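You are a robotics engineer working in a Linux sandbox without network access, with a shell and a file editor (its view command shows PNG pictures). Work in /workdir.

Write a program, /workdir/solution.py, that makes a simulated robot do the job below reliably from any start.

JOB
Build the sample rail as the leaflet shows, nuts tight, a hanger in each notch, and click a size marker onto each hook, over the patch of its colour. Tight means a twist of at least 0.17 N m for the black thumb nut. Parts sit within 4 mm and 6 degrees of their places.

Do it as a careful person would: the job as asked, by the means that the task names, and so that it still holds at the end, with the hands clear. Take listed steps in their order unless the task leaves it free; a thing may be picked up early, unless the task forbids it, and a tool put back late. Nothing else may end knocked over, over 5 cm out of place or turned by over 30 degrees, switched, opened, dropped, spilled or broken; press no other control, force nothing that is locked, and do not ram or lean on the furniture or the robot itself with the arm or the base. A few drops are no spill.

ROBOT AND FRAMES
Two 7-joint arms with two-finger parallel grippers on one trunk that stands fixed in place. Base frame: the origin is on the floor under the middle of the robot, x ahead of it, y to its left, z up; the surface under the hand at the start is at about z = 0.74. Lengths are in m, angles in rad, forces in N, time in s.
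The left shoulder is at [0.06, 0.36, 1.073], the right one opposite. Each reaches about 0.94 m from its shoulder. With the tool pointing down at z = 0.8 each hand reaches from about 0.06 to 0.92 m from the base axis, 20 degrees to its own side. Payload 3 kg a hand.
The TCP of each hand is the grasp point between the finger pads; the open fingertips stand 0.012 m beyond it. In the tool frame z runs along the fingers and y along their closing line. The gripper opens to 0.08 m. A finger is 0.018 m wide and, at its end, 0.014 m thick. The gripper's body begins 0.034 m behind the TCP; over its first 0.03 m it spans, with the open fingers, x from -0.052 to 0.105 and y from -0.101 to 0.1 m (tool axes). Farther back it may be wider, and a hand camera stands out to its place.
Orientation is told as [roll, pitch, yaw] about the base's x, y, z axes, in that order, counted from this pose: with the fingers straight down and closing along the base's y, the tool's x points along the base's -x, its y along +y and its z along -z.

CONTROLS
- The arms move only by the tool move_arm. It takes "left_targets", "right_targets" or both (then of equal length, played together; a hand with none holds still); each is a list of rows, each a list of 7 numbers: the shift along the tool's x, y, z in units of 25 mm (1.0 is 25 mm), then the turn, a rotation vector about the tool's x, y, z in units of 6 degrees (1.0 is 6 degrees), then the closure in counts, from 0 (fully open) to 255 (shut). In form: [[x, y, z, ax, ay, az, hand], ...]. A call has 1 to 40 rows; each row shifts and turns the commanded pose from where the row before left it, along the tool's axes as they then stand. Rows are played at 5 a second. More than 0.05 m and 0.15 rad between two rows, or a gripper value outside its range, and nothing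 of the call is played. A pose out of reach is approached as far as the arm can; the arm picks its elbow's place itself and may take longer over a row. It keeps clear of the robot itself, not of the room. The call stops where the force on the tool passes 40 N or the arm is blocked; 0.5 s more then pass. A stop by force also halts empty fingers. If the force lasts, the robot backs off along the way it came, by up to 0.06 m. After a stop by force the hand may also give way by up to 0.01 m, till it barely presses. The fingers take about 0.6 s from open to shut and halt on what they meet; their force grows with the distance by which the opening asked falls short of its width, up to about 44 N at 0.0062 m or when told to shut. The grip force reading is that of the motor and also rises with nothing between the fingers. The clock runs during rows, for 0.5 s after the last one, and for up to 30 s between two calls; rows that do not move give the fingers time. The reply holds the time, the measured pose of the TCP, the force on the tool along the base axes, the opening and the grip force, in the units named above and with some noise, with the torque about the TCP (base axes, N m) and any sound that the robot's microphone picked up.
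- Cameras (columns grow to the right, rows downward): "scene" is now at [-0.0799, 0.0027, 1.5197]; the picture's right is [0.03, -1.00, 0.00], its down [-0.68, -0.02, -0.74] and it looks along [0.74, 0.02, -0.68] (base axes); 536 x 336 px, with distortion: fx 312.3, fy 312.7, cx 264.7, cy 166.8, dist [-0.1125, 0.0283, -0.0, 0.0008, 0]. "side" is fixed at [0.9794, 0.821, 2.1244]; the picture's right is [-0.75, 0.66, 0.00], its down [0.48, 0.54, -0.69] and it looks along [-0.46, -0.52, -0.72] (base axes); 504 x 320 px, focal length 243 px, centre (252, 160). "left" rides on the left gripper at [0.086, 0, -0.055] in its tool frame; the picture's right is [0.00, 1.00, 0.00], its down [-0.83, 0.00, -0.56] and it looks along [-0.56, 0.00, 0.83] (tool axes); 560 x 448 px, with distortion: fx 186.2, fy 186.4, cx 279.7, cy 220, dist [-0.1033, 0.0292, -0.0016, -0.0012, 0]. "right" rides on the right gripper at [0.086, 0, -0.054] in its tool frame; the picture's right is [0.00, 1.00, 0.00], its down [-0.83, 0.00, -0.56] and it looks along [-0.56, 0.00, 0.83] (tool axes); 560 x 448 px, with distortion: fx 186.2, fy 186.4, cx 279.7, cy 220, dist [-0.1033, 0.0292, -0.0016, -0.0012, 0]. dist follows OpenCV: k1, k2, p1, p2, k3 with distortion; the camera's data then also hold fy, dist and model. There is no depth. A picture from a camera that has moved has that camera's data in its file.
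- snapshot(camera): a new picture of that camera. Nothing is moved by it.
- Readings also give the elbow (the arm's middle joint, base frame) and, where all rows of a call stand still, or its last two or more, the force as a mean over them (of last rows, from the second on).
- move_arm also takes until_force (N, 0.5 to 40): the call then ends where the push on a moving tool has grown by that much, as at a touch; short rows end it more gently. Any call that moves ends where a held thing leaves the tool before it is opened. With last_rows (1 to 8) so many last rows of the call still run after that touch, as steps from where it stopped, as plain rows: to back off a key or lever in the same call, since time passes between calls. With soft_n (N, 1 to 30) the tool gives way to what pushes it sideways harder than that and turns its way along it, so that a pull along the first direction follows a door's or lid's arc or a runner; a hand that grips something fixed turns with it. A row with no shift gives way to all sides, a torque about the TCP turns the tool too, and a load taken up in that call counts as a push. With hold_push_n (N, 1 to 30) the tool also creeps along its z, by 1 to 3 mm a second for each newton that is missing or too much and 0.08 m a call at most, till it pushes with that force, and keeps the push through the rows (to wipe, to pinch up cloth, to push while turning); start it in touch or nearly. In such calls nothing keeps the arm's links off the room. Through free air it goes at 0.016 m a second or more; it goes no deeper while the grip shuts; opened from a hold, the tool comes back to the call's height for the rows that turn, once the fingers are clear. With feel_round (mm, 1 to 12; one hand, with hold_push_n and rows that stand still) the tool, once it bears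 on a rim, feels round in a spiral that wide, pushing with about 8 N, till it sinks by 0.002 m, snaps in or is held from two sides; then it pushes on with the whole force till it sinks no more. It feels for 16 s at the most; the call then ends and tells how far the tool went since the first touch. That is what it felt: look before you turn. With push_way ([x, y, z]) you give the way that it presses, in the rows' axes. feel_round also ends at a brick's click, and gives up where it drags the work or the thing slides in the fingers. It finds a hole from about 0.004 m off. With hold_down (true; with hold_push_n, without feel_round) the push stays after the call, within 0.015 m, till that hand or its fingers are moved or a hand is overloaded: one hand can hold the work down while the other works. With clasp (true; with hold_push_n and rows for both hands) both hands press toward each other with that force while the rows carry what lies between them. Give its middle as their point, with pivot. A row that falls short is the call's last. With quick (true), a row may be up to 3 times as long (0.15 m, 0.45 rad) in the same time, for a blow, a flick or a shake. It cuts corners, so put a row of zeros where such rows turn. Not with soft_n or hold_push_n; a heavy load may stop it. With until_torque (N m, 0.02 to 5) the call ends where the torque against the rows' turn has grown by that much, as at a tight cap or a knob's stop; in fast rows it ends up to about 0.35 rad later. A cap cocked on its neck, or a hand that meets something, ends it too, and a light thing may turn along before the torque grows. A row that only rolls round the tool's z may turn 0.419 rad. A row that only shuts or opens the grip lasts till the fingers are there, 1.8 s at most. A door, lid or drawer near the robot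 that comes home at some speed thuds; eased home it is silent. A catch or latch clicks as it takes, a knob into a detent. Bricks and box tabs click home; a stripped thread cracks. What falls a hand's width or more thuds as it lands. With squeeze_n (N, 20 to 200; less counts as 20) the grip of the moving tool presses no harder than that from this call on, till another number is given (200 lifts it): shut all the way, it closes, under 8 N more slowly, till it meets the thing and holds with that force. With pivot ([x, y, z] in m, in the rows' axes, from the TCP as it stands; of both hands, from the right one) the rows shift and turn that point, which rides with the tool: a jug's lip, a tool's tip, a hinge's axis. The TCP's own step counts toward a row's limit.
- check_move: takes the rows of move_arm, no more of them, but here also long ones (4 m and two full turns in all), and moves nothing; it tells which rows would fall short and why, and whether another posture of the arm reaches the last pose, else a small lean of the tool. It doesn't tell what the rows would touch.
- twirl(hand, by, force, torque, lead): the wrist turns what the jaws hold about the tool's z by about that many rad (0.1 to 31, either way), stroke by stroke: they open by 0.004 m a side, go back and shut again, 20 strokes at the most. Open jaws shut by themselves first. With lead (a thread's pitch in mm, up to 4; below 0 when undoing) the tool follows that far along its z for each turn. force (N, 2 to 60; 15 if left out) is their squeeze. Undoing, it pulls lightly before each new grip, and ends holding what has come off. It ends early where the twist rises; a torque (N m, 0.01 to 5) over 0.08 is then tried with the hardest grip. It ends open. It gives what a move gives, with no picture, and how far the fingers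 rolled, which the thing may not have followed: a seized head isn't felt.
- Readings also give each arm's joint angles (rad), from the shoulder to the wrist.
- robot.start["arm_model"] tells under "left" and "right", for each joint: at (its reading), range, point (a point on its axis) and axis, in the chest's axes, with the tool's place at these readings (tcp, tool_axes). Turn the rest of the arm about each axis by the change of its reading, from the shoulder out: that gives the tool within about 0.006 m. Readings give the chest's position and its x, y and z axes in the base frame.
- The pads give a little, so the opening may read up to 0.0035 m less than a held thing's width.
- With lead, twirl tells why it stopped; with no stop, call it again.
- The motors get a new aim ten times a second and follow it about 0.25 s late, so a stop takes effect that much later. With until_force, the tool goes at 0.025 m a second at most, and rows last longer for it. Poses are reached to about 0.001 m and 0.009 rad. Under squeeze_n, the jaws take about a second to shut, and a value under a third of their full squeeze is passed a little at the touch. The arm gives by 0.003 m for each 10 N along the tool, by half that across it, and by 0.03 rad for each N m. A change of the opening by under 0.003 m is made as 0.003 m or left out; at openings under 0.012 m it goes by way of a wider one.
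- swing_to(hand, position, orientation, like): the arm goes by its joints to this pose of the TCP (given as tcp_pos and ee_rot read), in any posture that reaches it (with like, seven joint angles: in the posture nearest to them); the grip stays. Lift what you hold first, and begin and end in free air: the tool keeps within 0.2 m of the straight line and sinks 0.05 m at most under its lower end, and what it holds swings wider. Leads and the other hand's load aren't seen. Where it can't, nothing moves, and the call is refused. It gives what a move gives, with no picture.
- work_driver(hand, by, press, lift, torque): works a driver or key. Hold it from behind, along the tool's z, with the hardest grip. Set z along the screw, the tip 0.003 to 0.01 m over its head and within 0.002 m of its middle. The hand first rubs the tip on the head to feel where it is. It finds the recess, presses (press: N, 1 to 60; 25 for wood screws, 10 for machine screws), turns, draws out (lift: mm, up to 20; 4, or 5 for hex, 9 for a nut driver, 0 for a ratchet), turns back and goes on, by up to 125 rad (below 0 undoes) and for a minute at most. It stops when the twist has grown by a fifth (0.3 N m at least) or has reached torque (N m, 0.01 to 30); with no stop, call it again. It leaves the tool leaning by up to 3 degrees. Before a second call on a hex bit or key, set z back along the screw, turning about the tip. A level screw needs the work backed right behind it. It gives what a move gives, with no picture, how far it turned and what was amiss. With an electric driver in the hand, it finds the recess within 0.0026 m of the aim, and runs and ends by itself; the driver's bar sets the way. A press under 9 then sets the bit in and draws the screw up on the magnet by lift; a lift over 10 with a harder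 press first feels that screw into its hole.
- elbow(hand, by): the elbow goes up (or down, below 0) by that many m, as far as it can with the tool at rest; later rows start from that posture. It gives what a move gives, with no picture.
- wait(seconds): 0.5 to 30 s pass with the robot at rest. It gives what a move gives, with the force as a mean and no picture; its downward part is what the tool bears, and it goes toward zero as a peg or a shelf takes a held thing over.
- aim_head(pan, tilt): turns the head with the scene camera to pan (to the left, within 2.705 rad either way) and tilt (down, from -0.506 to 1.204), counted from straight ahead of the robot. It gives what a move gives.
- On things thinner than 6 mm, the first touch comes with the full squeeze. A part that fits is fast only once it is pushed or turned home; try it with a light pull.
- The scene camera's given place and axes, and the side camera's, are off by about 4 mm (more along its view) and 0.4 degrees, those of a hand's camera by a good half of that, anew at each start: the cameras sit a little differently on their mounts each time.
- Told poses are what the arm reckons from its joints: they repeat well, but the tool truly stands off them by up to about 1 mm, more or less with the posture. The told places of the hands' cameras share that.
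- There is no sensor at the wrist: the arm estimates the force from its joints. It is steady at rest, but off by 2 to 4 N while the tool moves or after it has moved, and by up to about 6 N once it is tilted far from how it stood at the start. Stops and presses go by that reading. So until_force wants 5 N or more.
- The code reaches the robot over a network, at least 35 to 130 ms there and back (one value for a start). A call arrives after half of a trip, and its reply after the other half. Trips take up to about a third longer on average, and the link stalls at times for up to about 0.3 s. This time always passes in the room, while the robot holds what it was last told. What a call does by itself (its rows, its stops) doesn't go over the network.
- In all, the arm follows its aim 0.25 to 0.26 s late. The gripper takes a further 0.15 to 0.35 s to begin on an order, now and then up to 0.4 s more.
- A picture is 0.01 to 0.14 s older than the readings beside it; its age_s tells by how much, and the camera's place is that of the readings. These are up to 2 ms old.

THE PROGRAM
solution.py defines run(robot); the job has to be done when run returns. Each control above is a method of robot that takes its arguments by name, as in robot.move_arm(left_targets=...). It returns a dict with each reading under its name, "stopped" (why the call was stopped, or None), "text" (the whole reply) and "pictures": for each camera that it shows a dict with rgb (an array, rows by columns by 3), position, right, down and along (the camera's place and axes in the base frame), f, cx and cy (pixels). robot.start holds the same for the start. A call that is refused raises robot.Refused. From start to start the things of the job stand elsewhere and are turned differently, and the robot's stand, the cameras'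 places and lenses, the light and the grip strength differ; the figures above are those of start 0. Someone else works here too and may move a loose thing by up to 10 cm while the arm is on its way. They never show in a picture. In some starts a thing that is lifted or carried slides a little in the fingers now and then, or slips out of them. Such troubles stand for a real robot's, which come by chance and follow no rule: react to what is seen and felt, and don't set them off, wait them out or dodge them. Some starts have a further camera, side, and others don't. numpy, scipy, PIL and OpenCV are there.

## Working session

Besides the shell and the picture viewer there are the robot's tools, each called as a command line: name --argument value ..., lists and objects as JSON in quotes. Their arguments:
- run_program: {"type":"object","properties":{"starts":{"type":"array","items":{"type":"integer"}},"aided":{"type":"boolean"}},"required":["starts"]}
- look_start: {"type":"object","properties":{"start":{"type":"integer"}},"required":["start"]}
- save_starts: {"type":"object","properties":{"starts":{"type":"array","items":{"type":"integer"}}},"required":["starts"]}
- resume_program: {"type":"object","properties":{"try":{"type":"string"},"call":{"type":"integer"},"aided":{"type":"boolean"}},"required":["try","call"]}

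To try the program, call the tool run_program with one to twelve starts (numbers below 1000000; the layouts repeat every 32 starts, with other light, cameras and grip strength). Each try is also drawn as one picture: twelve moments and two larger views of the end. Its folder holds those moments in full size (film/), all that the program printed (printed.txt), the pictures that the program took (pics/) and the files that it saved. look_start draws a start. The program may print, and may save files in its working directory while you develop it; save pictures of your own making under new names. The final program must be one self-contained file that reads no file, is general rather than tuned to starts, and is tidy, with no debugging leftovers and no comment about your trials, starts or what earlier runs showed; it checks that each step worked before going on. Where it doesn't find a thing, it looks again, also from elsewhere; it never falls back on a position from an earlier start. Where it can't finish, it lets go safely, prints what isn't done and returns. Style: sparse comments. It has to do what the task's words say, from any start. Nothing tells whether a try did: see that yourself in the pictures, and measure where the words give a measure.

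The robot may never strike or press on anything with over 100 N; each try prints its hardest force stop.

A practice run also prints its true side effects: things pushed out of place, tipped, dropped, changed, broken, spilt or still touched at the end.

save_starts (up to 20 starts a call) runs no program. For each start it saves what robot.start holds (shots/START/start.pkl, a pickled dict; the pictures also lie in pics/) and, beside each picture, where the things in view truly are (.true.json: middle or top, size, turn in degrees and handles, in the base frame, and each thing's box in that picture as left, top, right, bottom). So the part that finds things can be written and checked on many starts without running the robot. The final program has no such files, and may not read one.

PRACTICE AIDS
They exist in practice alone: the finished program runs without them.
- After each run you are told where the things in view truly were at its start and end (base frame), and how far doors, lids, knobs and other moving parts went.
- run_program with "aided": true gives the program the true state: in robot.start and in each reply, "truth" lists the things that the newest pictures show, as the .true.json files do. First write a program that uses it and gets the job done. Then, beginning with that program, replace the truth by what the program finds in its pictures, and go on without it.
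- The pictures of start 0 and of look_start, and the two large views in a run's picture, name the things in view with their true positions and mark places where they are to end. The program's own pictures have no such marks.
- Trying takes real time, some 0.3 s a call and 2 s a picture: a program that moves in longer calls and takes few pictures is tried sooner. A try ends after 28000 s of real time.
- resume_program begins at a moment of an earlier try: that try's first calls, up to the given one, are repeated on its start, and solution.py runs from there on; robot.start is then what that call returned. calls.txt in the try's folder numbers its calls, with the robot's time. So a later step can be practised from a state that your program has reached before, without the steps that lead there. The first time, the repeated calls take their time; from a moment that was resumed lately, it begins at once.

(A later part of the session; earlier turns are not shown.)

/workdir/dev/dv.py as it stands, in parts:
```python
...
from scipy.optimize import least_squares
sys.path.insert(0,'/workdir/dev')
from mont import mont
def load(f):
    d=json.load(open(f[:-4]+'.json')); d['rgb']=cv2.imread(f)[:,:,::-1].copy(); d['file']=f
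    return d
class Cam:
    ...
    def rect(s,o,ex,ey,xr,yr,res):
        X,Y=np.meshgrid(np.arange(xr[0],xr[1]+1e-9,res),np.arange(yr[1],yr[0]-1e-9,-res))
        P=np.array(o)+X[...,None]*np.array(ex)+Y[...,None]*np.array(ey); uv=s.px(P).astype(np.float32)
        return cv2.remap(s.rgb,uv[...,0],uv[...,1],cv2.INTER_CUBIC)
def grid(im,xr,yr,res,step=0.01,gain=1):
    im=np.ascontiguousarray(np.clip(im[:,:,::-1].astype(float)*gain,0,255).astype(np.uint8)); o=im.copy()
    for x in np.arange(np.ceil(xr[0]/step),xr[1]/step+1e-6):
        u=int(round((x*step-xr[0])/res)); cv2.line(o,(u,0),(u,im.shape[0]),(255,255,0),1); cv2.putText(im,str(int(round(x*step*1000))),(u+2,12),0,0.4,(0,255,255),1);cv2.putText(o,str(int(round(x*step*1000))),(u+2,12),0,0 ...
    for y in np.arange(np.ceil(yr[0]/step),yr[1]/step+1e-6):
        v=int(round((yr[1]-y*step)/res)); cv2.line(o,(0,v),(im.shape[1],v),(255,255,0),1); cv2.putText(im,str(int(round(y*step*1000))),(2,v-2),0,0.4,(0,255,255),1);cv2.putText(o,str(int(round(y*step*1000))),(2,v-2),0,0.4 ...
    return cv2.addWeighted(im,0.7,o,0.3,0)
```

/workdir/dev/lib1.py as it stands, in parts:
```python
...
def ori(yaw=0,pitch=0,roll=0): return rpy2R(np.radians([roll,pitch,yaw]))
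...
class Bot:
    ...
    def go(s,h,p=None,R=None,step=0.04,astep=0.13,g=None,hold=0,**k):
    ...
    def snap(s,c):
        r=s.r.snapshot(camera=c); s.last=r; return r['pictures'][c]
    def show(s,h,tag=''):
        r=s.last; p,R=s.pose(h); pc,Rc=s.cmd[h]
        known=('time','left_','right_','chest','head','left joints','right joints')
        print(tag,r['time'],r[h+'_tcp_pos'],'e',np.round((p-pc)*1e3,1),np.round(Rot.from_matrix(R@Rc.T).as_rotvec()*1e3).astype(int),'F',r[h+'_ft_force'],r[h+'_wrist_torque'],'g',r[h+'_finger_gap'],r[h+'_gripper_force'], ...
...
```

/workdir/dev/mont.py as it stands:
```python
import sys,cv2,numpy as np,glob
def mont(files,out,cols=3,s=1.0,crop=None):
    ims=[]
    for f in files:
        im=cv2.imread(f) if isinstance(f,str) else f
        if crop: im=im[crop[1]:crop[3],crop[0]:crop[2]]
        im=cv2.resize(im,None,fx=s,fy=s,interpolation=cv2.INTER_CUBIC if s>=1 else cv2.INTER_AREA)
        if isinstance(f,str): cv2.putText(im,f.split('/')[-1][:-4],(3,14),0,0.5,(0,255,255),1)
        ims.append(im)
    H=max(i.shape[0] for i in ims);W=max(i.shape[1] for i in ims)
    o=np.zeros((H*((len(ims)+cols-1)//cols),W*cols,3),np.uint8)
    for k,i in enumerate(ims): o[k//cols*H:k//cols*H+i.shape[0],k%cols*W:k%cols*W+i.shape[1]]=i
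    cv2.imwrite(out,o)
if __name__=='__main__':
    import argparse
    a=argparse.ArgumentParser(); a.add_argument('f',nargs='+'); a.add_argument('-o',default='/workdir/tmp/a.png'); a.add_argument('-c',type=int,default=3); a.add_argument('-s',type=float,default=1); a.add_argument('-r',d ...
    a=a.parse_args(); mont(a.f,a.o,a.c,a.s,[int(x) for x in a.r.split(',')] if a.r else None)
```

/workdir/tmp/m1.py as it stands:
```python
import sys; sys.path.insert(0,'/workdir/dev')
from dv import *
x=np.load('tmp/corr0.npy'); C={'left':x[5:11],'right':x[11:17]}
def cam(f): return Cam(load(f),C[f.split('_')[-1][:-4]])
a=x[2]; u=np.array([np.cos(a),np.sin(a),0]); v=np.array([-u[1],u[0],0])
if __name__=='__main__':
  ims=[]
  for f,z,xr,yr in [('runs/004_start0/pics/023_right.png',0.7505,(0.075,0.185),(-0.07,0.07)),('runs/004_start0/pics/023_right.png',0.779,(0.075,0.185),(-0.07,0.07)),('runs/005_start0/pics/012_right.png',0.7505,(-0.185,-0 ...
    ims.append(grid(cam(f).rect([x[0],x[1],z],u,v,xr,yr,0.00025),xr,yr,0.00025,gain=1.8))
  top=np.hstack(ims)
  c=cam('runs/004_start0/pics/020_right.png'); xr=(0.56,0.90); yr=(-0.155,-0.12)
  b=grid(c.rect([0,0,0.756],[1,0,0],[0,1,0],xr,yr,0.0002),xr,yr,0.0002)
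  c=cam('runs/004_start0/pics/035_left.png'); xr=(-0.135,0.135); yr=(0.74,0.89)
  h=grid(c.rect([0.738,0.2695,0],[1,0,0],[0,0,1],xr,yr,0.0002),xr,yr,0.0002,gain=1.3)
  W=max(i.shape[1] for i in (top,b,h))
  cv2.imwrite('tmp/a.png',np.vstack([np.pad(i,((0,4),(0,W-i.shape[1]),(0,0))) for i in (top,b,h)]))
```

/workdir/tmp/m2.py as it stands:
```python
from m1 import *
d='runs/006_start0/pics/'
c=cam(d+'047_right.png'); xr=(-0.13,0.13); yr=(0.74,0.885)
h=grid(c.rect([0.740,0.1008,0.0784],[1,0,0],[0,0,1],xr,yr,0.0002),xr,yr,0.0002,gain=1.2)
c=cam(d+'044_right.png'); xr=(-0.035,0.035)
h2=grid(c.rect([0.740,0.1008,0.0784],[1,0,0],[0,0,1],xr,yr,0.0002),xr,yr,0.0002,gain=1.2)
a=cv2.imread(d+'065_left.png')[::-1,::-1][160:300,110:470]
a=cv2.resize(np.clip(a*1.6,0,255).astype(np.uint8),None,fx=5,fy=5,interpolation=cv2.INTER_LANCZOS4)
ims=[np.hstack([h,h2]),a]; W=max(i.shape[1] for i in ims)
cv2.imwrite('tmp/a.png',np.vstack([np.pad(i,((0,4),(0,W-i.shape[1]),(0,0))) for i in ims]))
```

View /workdir/tmp/a.png

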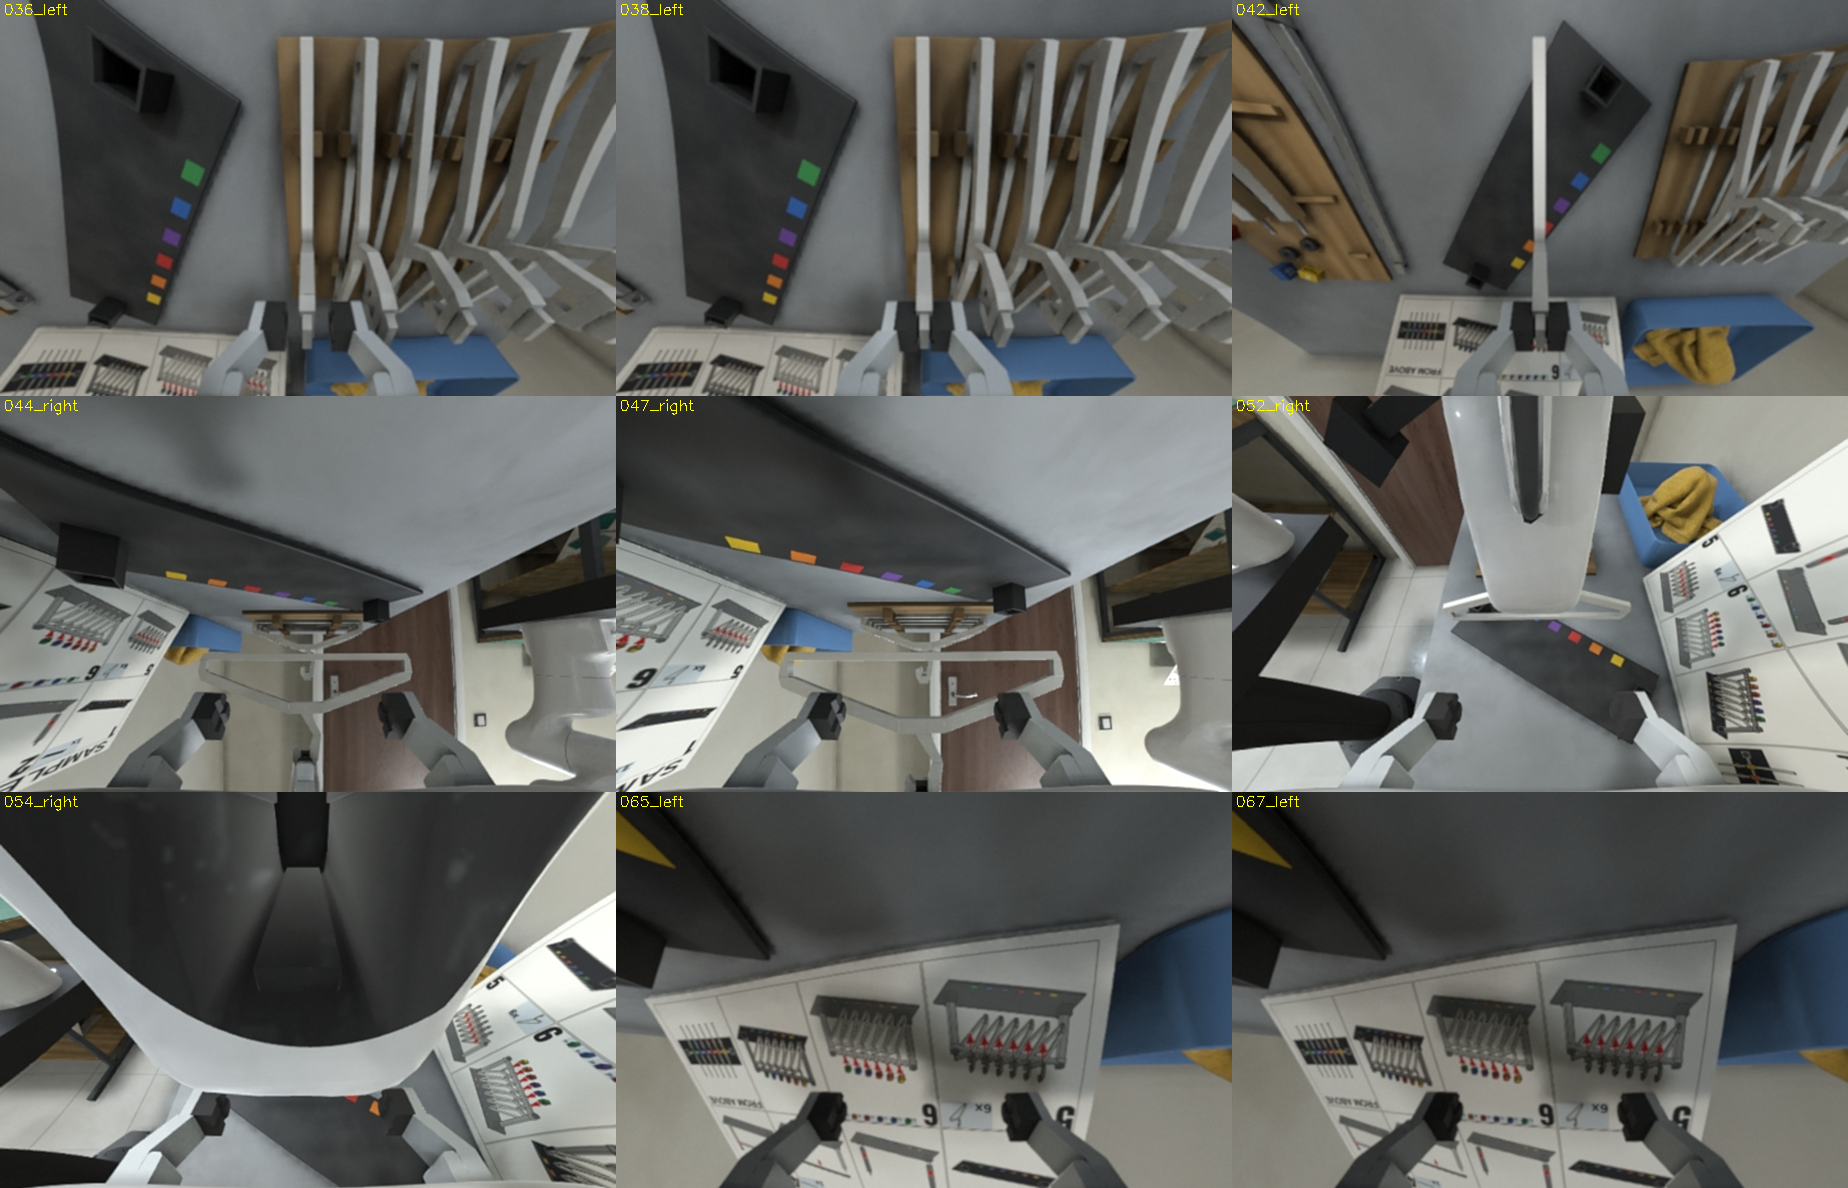

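```bash
cd /workdir; python3 tmp/m2.py
```

```text
(no output)
```

View /workdir/tmp/a.png

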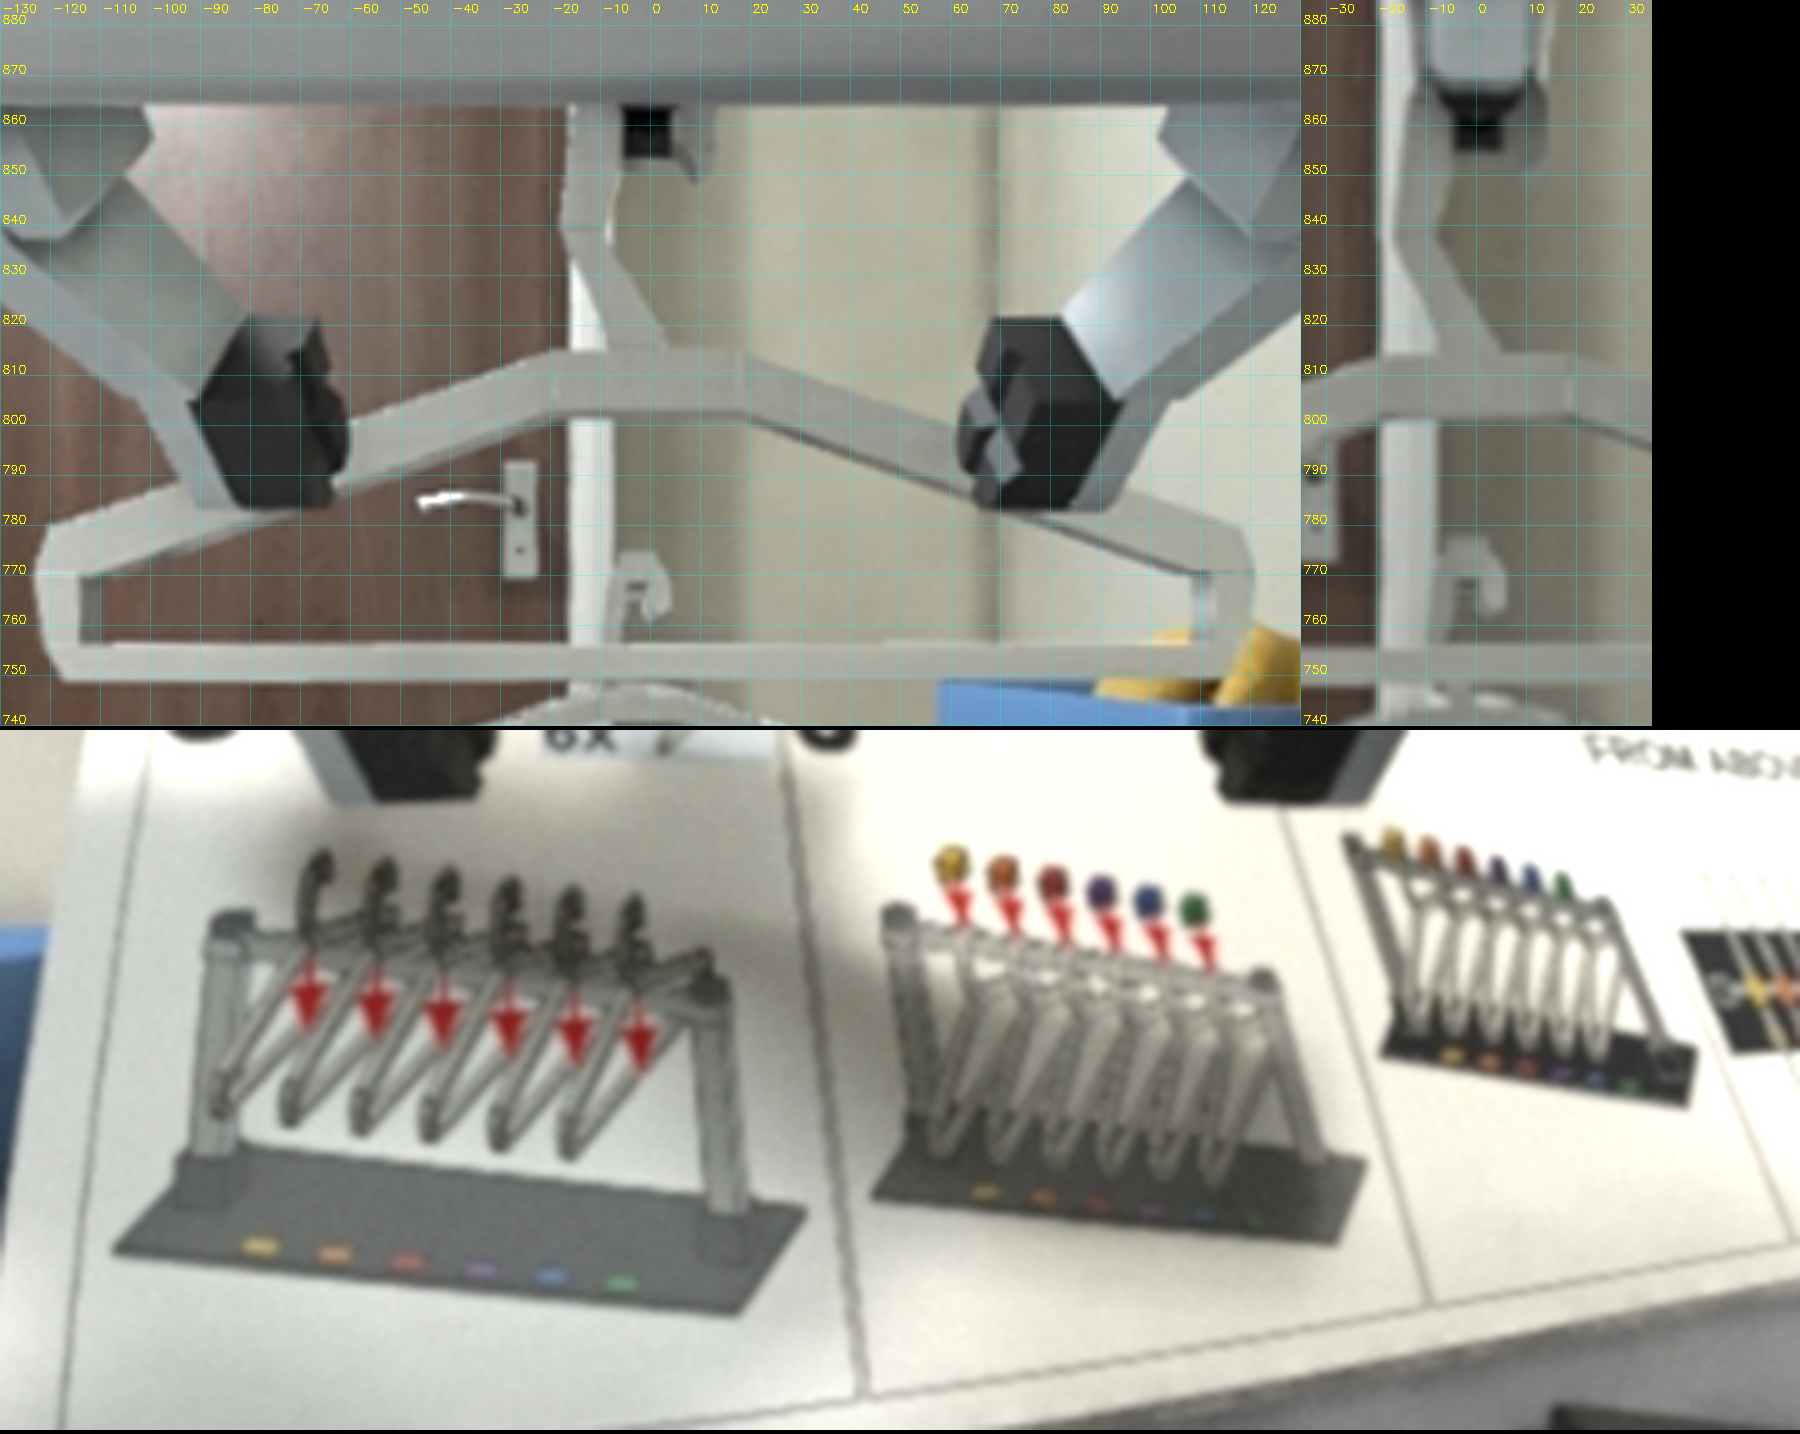

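```bash
cd /workdir
cat > tmp/m3.py <<'E'
import sys; sys.path.insert(0,'/workdir/dev')
from dv import *
ims=[]
for i in range(0,32):
    if i%2 and i not in(25,31): continue
    c=Cam(load(f'shots/{i}/pics/000_scene.png')); xr=(-0.7,0.7); yr=(0.42,1.1)
    im=grid(c.rect([0,0,0.745],[0,-1,0],[1,0,0],xr,yr,0.0025),xr,yr,0.0025,step=0.1,gain=1.3)
    cv2.putText(im,str(i),(250,30),0,0.7,(0,0,255),2); ims.append(im)
mont(ims,'tmp/a.png',3)
E
python3 tmp/m3.py
```

```text
(no output)
```

View /workdir/tmp/a.png

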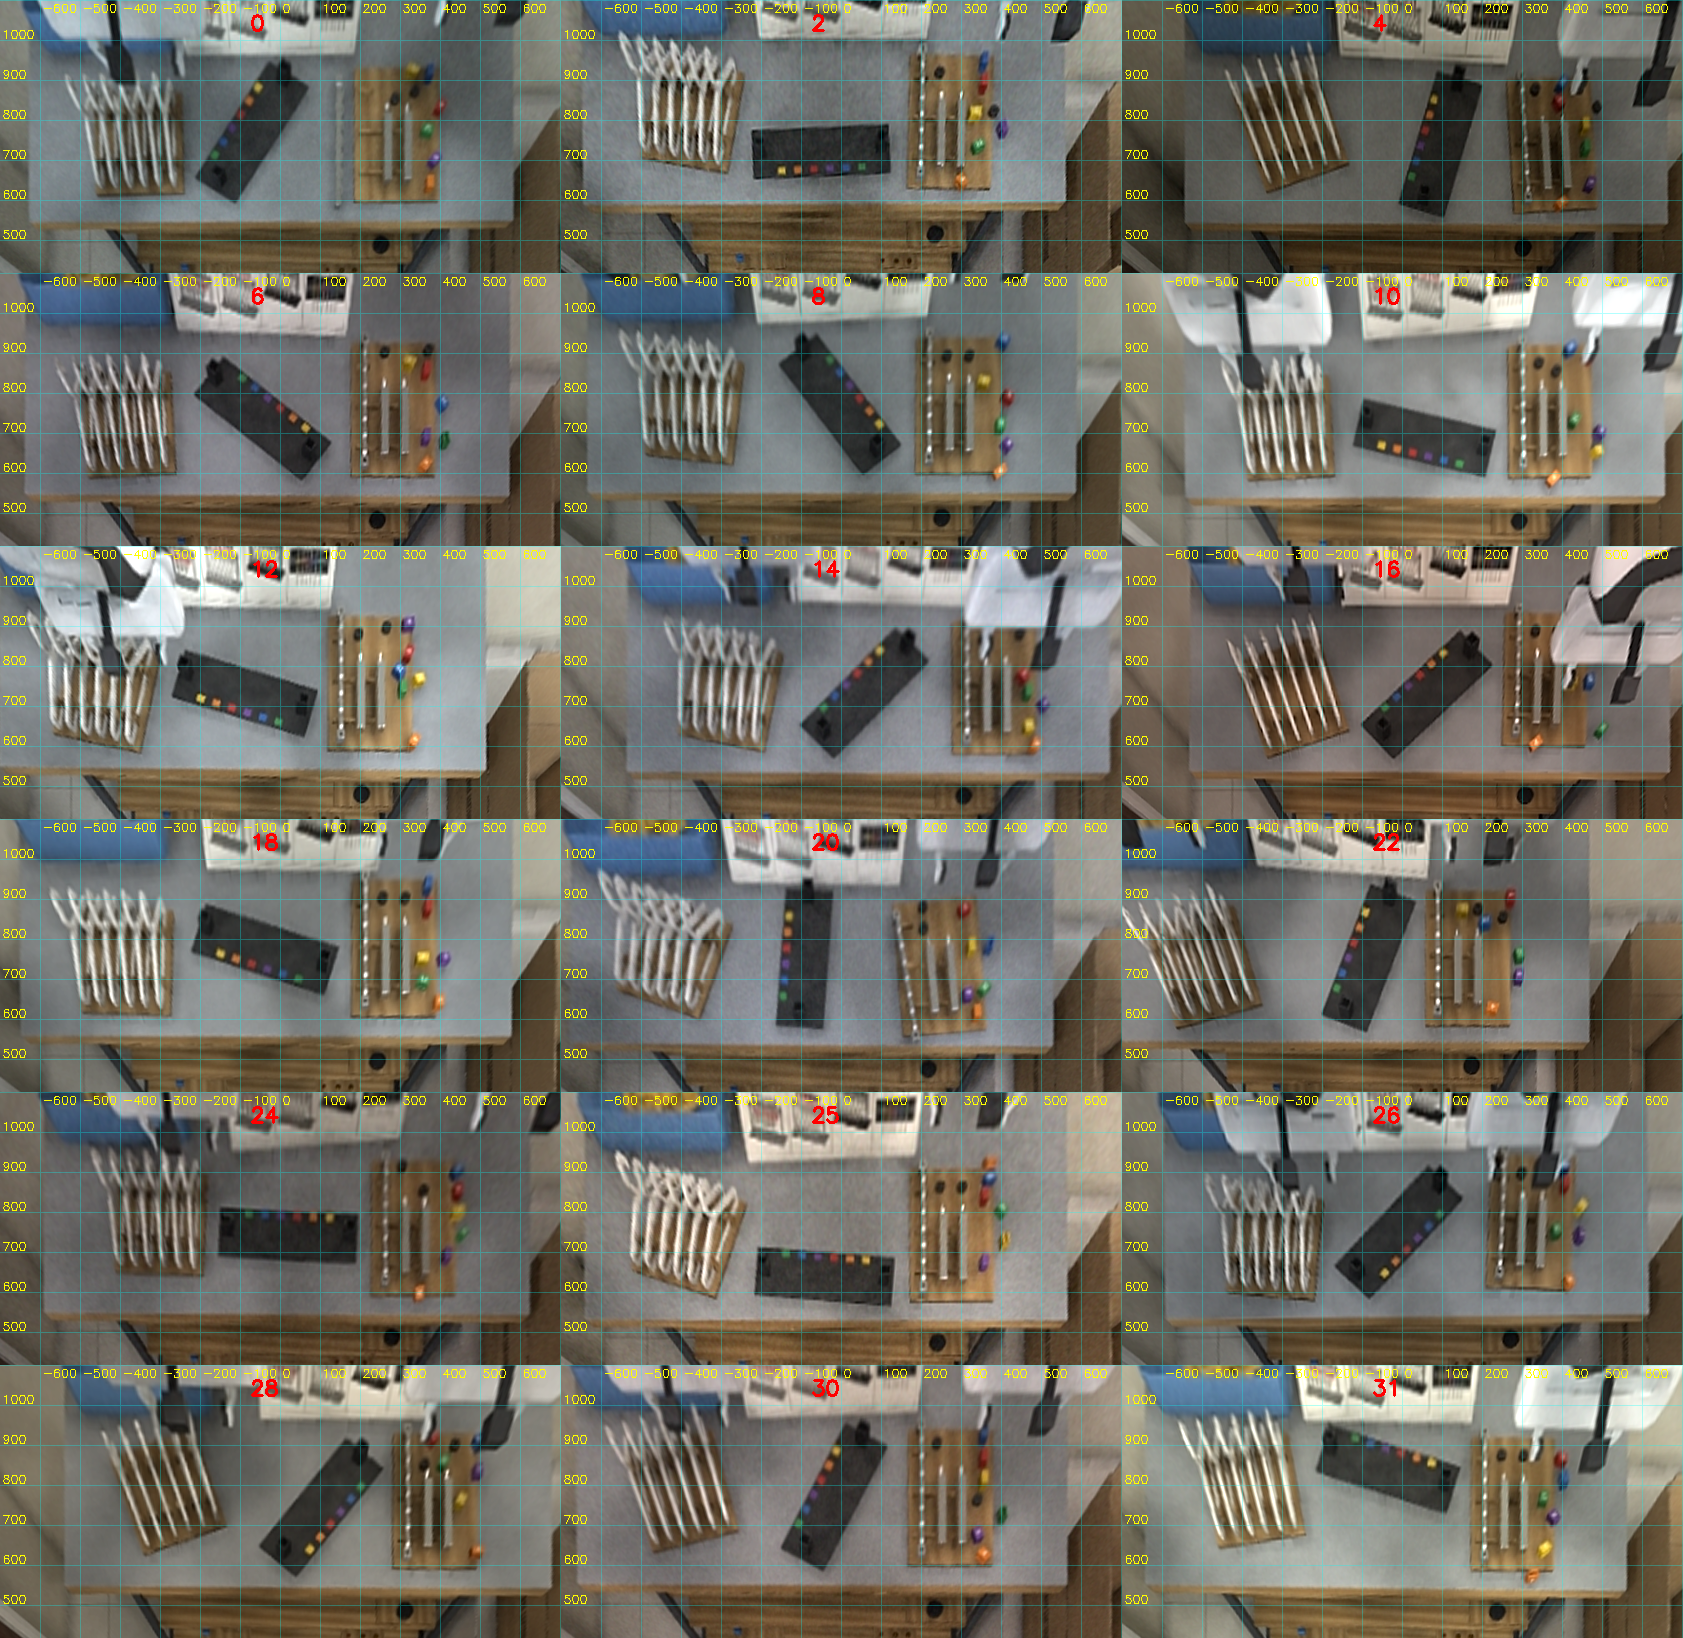

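```bash
cd /workdir
cat > tmp/m4.py <<'E'
from m1 import *
d='runs/004_start0/pics/'
def top(f,o,z,xr,yr,res,a=0,gain=1.2,step=0.005):
    a=np.radians(a); return grid(cam(d+f+'_right.png').rect([*o,z],[np.cos(a),np.sin(a),0],[-np.sin(a),np.cos(a),0],xr,yr,res),xr,yr,res,step=step,gain=gain)
r=(-0.024,0.024)
A=[top('011',(0.786,-0.298),0.774,r,r,0.00012),top('011',(0.796,-0.298),0.765,r,r,0.00012),top('013',(0.85,-0.321),0.760,r,r,0.00012,gain=2),top('009',(0.68,-0.369),0.764,r,r,0.00012,-45)]
A+=[top('006',(0.62,-0.355),0.768,r,r,0.00012),top('006',(0.62,-0.298),0.774,r,r,0.00012)]
def face(f,c,yaw,off,gain=1.8):
    a=np.radians(yaw); u=np.array([np.cos(a),np.sin(a),0]); v=np.array([-u[1],u[0],0])
    return grid(cam(d+f+'_right.png').rect(np.array(c)+off*v,u,[0,0,1],r,r,0.00012),r,r,0.00012,step=0.005,gain=gain)
A+=[face('013',(0.808,-0.382,0.756),-32,0.01),face('015',(0.897,-0.314,0.756),62,0.01),face('018',(0.583,-0.135,0.749),-1,-0.007),face('002',(0.583,-0.135,0.749),-1,-0.007),face('013',(0.879,-0.139,0.749),-1,-0.007),face('020',(0.583,-0.135,0.749),-1,0.007)]
mont(A,'tmp/a.png',4)
E
python3 tmp/m4.py
```

```text
(no output)
```

View /workdir/tmp/a.png

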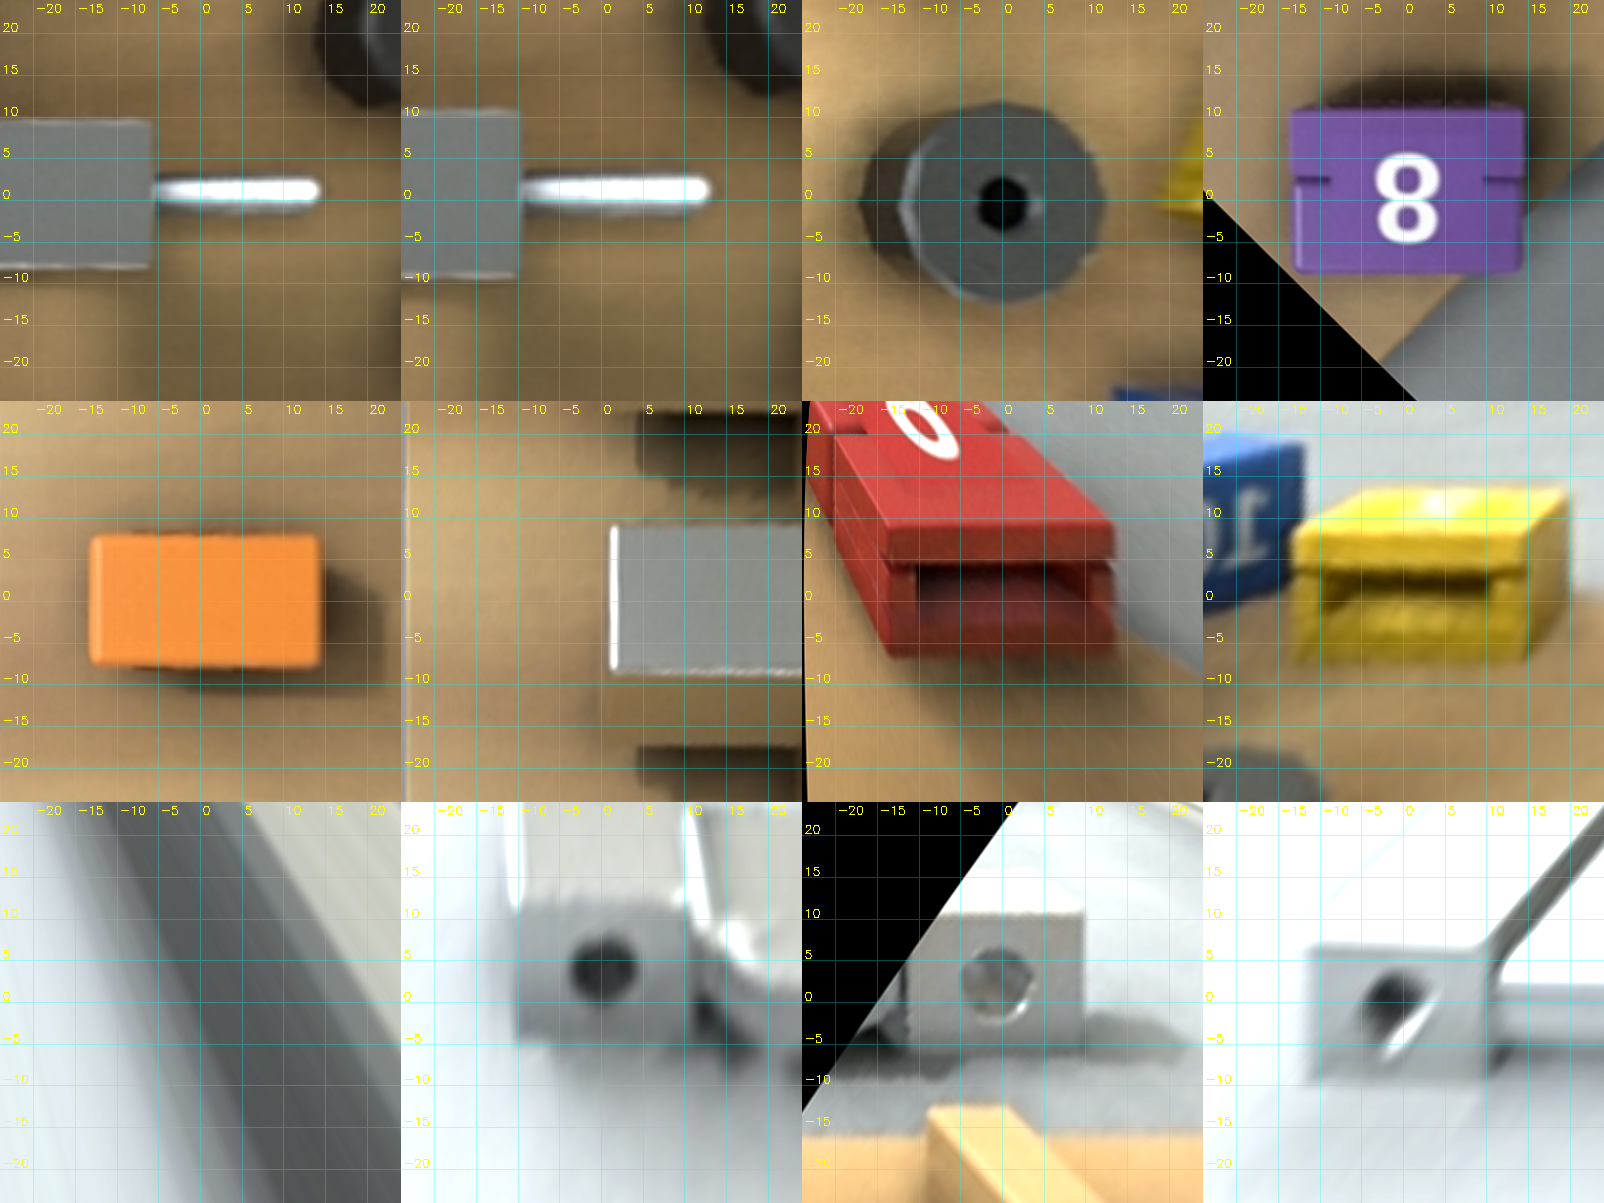

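```bash
cd /workdir
cat dev/lib1.py > solution.py; cat >> solution.py <<'E'
def run(robot):
    b=Bot(robot)
    b.go('left',[0.65,0.20,1.0],ori(0),g=128)
    b.go('right',[0.62,-0.13,1.0],ori(0))
    b.go('right',[0.62,-0.06,1.03],ori(90,-55)); b.show('right'); b.snap('right')
    b.go('left',[0.62,0.13,1.0],ori(0)); b.show('left'); b.snap('right')
    b.go('left',[0.62,0.17,1.0],ori(90)); b.show('left'); b.snap('right')
    b.go('left',[0.62,0.15,1.0],ori(-90)); b.show('left'); b.snap('right')
E
```

```text
(no output)
```

run_program --starts '[0]'

```text
start 0: the program ran to its end; ended at 18 s after 10 calls; force stops 0; side effects: none; picture: runs/007_start0/film.png
truly, at the start (base frame, m): rail foot middle [0.762, 0.08, 0.759], turned 147.0 degrees; rail post middle [0.713, -0.25, 0.765], turned -90.0 degrees; rail post middle [0.713, -0.298, 0.765], turned -90.0 degrees; notched rail middle [0.731, -0.137, 0.749], turned -1.0 degrees; small hanger middle [0.734, 0.453, 0.812], turned 1.0 degrees; small hanger middle [0.734, 0.417, 0.812], turned 1.0 degrees; small hanger middle [0.735, 0.381, 0.812], turned 1.0 degrees; small hanger middle [0.736, 0.345, 0.812], turned 1.0 degrees; small hanger middle [0.737, 0.309, 0.812], turned 1.0 degrees; small hanger middle [0.738, 0.273, 0.812], turned 1.0 degrees; black thumb nut middle [0.832, -0.273, 0.754], turned -174.0 degrees; black thumb nut middle [0.85, -0.321, 0.754], turned -88.0 degrees; yellow size marker middle [0.897, -0.314, 0.756], turned 62.0 degrees; orange size marker middle [0.62, -0.355, 0.758], turned 0.0 degrees; red size marker middle [0.808, -0.382, 0.756], turned -32.0 degrees; purple size marker middle [0.68, -0.369, 0.756], turned -45.0 degrees
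truly, at the end (base frame, m): rail foot middle [0.762, 0.08, 0.759], turned 147.0 degrees; rail post middle [0.713, -0.25, 0.765], turned -90.0 degrees; rail post middle [0.713, -0.298, 0.765], turned -90.0 degrees; notched rail middle [0.731, -0.137, 0.749], turned -1.0 degrees; small hanger middle [0.734, 0.453, 0.812], turned 1.0 degrees; small hanger middle [0.734, 0.417, 0.812], turned 1.0 degrees; small hanger middle [0.735, 0.381, 0.812], turned 1.0 degrees; small hanger middle [0.736, 0.345, 0.812], turned 1.0 degrees; small hanger middle [0.737, 0.309, 0.812], turned 1.0 degrees; small hanger middle [0.738, 0.273, 0.812], turned 1.0 degrees; black thumb nut middle [0.832, -0.273, 0.754], turned -174.0 degrees; black thumb nut middle [0.85, -0.321, 0.754], turned -88.0 degrees; yellow size marker middle [0.897, -0.314, 0.756], turned 62.0 degrees; orange size marker middle [0.62, -0.355, 0.758], turned 0.0 degrees; red size marker middle [0.808, -0.382, 0.756], turned -32.0 degrees; purple size marker middle [0.68, -0.369, 0.756], turned -45.0 degrees
 8.0 [0.6203, -0.0589, 1.0303] e [0.3 1.1 0.3] [ 4 -2 -3] F [-1.4, 0.3, -0.7] [-0.27, -0.01, 0.13] g 0.0802 0.1 []
 9.2 [0.6201, 0.1308, 0.9998] e [ 0.1  0.8 -0.2] [4 0 0] F [0.5, -0.5, -2.5] [0.07, 0.09, 0.0] g 0.0399 0.1 []
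 12.5 [0.6196, 0.1702, 0.9998] e [-0.4  0.2 -0.2] [ 0 -2  0] F [-0.5, -1.1, -0.7] [0.13, -0.07, -0.05] g 0.0399 0.0 []
 18.2 [0.6196, 0.1509, 0.9998] e [-0.4  0.9 -0.2] [ 0  0 -5] F [-0.1, -1.3, -2.1] [0.13, 0.01, -0.07] g 0.0399 0.0 []
```

```bash
cd /workdir; cat > tmp/m5.py <<'E'
from m1 import *
d=sorted(glob.glob('runs/*'))[-1]; fs=sorted(glob.glob(d+'/pics/*right.png'))[1:]
A=[]
xr=(-0.13,0.13); yr=(-0.03,0.2)
for f,o in zip(fs,[(0.65,0.20,1.0),(0.62,0.13,1.0),(0.62,0.17,1.0),(0.62,0.15,1.0)]):
    A.append(grid(cam(f).rect(o,[1,0,0],[0,0,1],xr,yr,0.0004),xr,yr,0.0004,step=0.02,gain=1.1))
mont(A,'tmp/a.png',2)
E
python3 tmp/m5.py
```

```text
(no output)
```

View /workdir/tmp/a.png

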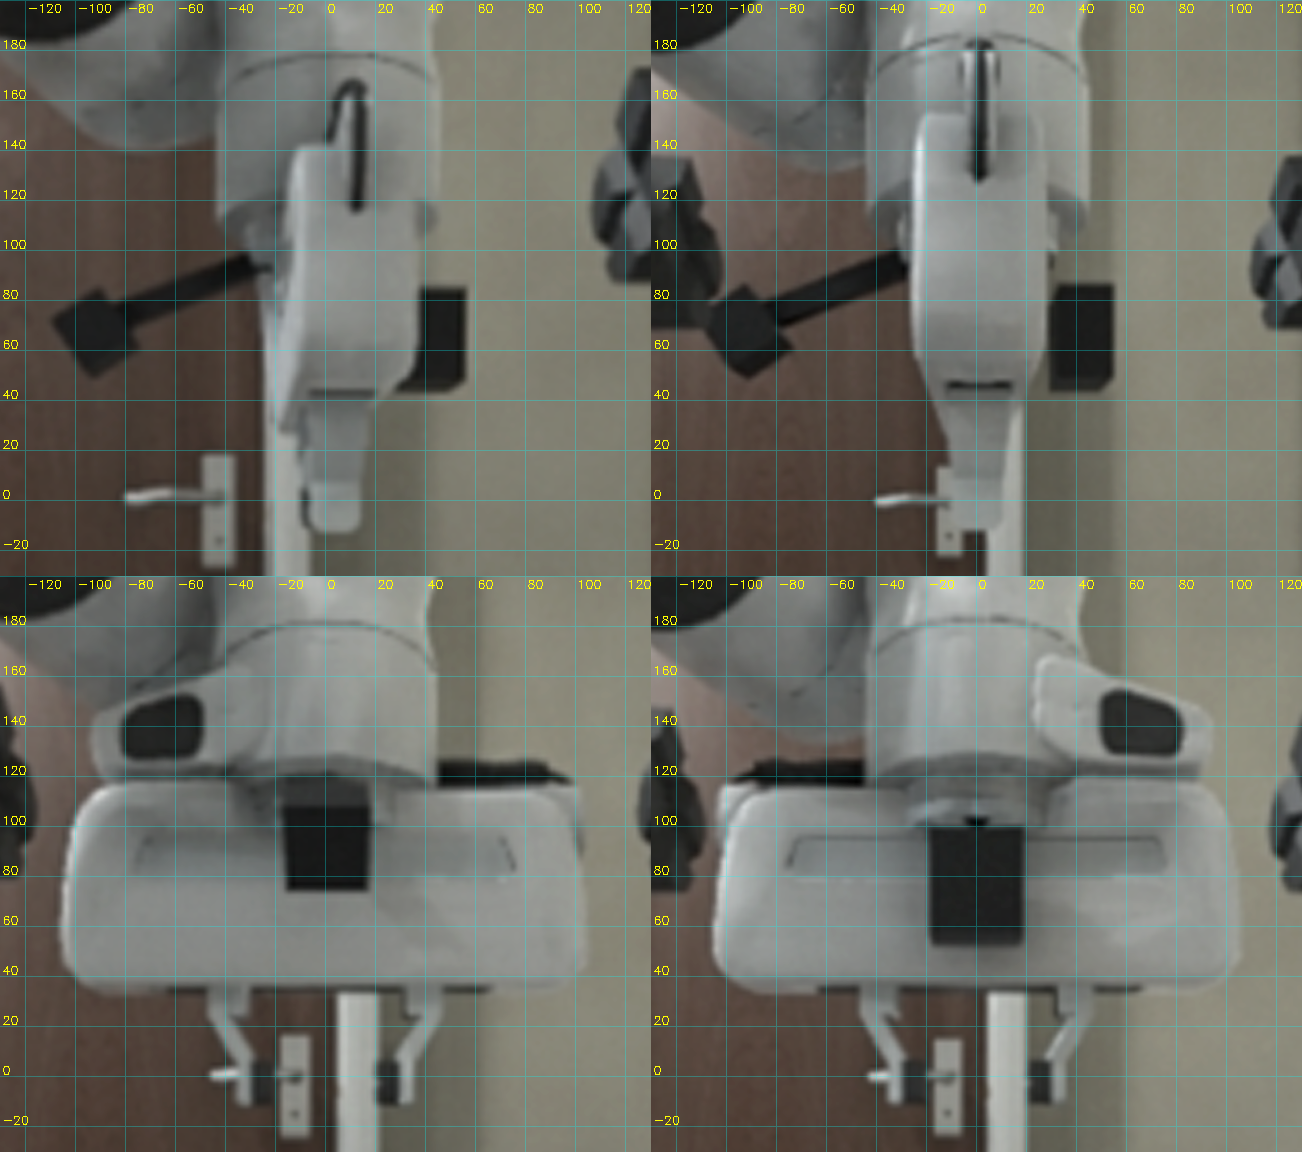

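```bash
cd /workdir
cat > tmp/m6.py <<'E'
import sys; sys.path.insert(0,'/workdir/dev')
from dv import *
import pickle
A=[];acc=0
xr=(-0.07,0.07); yr=(-0.02,0.025)
for i in range(32):
  s=pickle.load(open(f'shots/{i}/start.pkl','rb'))
  for h in('left','right'):
    d=s['pictures'][h]; c=Cam(d); R=Rot.from_euler('xyz',s[h+'_ee_rot']).as_matrix()@np.diag([-1.,1,-1]); p=np.array(s[h+'_tcp_pos'])
    im=c.rect(p+0.009*R[:,0],R[:,1],R[:,2],xr,yr,0.0002); acc=acc+im/64
    if i in(0,1,4,10,12,15): A.append(grid(im,xr,yr,0.0002,step=0.005))
    if i<6: print(h,np.round(R.T@(c.p-p)*1e3,1),d['f'],d['cx'],d['cy'],s[h+'_finger_gap'],s[h+'_tcp_pos'],s[h+'_ee_rot'])
A+=[grid(acc,xr,yr,0.0002,step=0.005)]
mont(A[:7]+A[-1:],'tmp/a.png',2)
E
python3 tmp/m6.py
```

```text
left [ 86.6   0.9 -55.5] 186.2 279.7 220.0 0.0802 [0.5055, 0.2043, 1.0735] [0.0, 0.0, -0.002]
right [ 86.   -0.5 -55.6] 186.2 279.7 220.0 0.0802 [0.5661, -0.2691, 1.0823] [0.0, 0.0, 0.0]
left [ 86.7   0.6 -55.7] 186.2 279.7 220.0 0.08 [0.4644, 0.7199, 0.9961] [0.002, -0.002, 0.0]
right [ 85.7  -0.7 -55.4] 186.2 279.7 220.0 0.08 [0.4471, -0.7379, 0.9836] [-0.001, 0.0, 0.0]
left [ 86.7   0.8 -55.1] 186.2 279.7 220.0 0.08 [0.5237, 0.8195, 1.0566] [0.0, 0.0, -0.002]
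right [ 85.8  -1.  -55.4] 186.2 279.7 220.0 0.08 [0.5887, -0.2954, 1.0555] [0.0, 0.0, -0.002]
left [ 86.9   0.7 -55.2] 186.2 279.7 220.0 0.0801 [0.5275, 0.8164, 1.0607] [0.0, 0.0, 0.0]
right [ 85.9  -0.5 -55.6] 186.2 279.7 220.0 0.0801 [0.4973, -0.1885, 1.0662] [0.0, 0.0, 0.002]
left [ 86.5   0.9 -55.2] 186.2 279.7 220.0 0.08 [0.394, 0.6144, 1.0502] [0.0, 0.0, 0.0]
right [ 85.6  -0.7 -55.6] 186.2 279.7 220.0 0.08 [0.4635, -0.2987, 1.0893] [0.0, 0.0, 0.0]
left [ 86.8   0.9 -55.2] 186.2 279.7 220.0 0.0799 [0.6229, 0.2599, 1.0614] [0.0, 0.0, 0.0]
right [ 85.7  -0.2 -55.5] 186.2 279.7 220.0 0.0799 [0.5269, -0.2014, 1.0382] [0.0, 0.0, 0.0]
```

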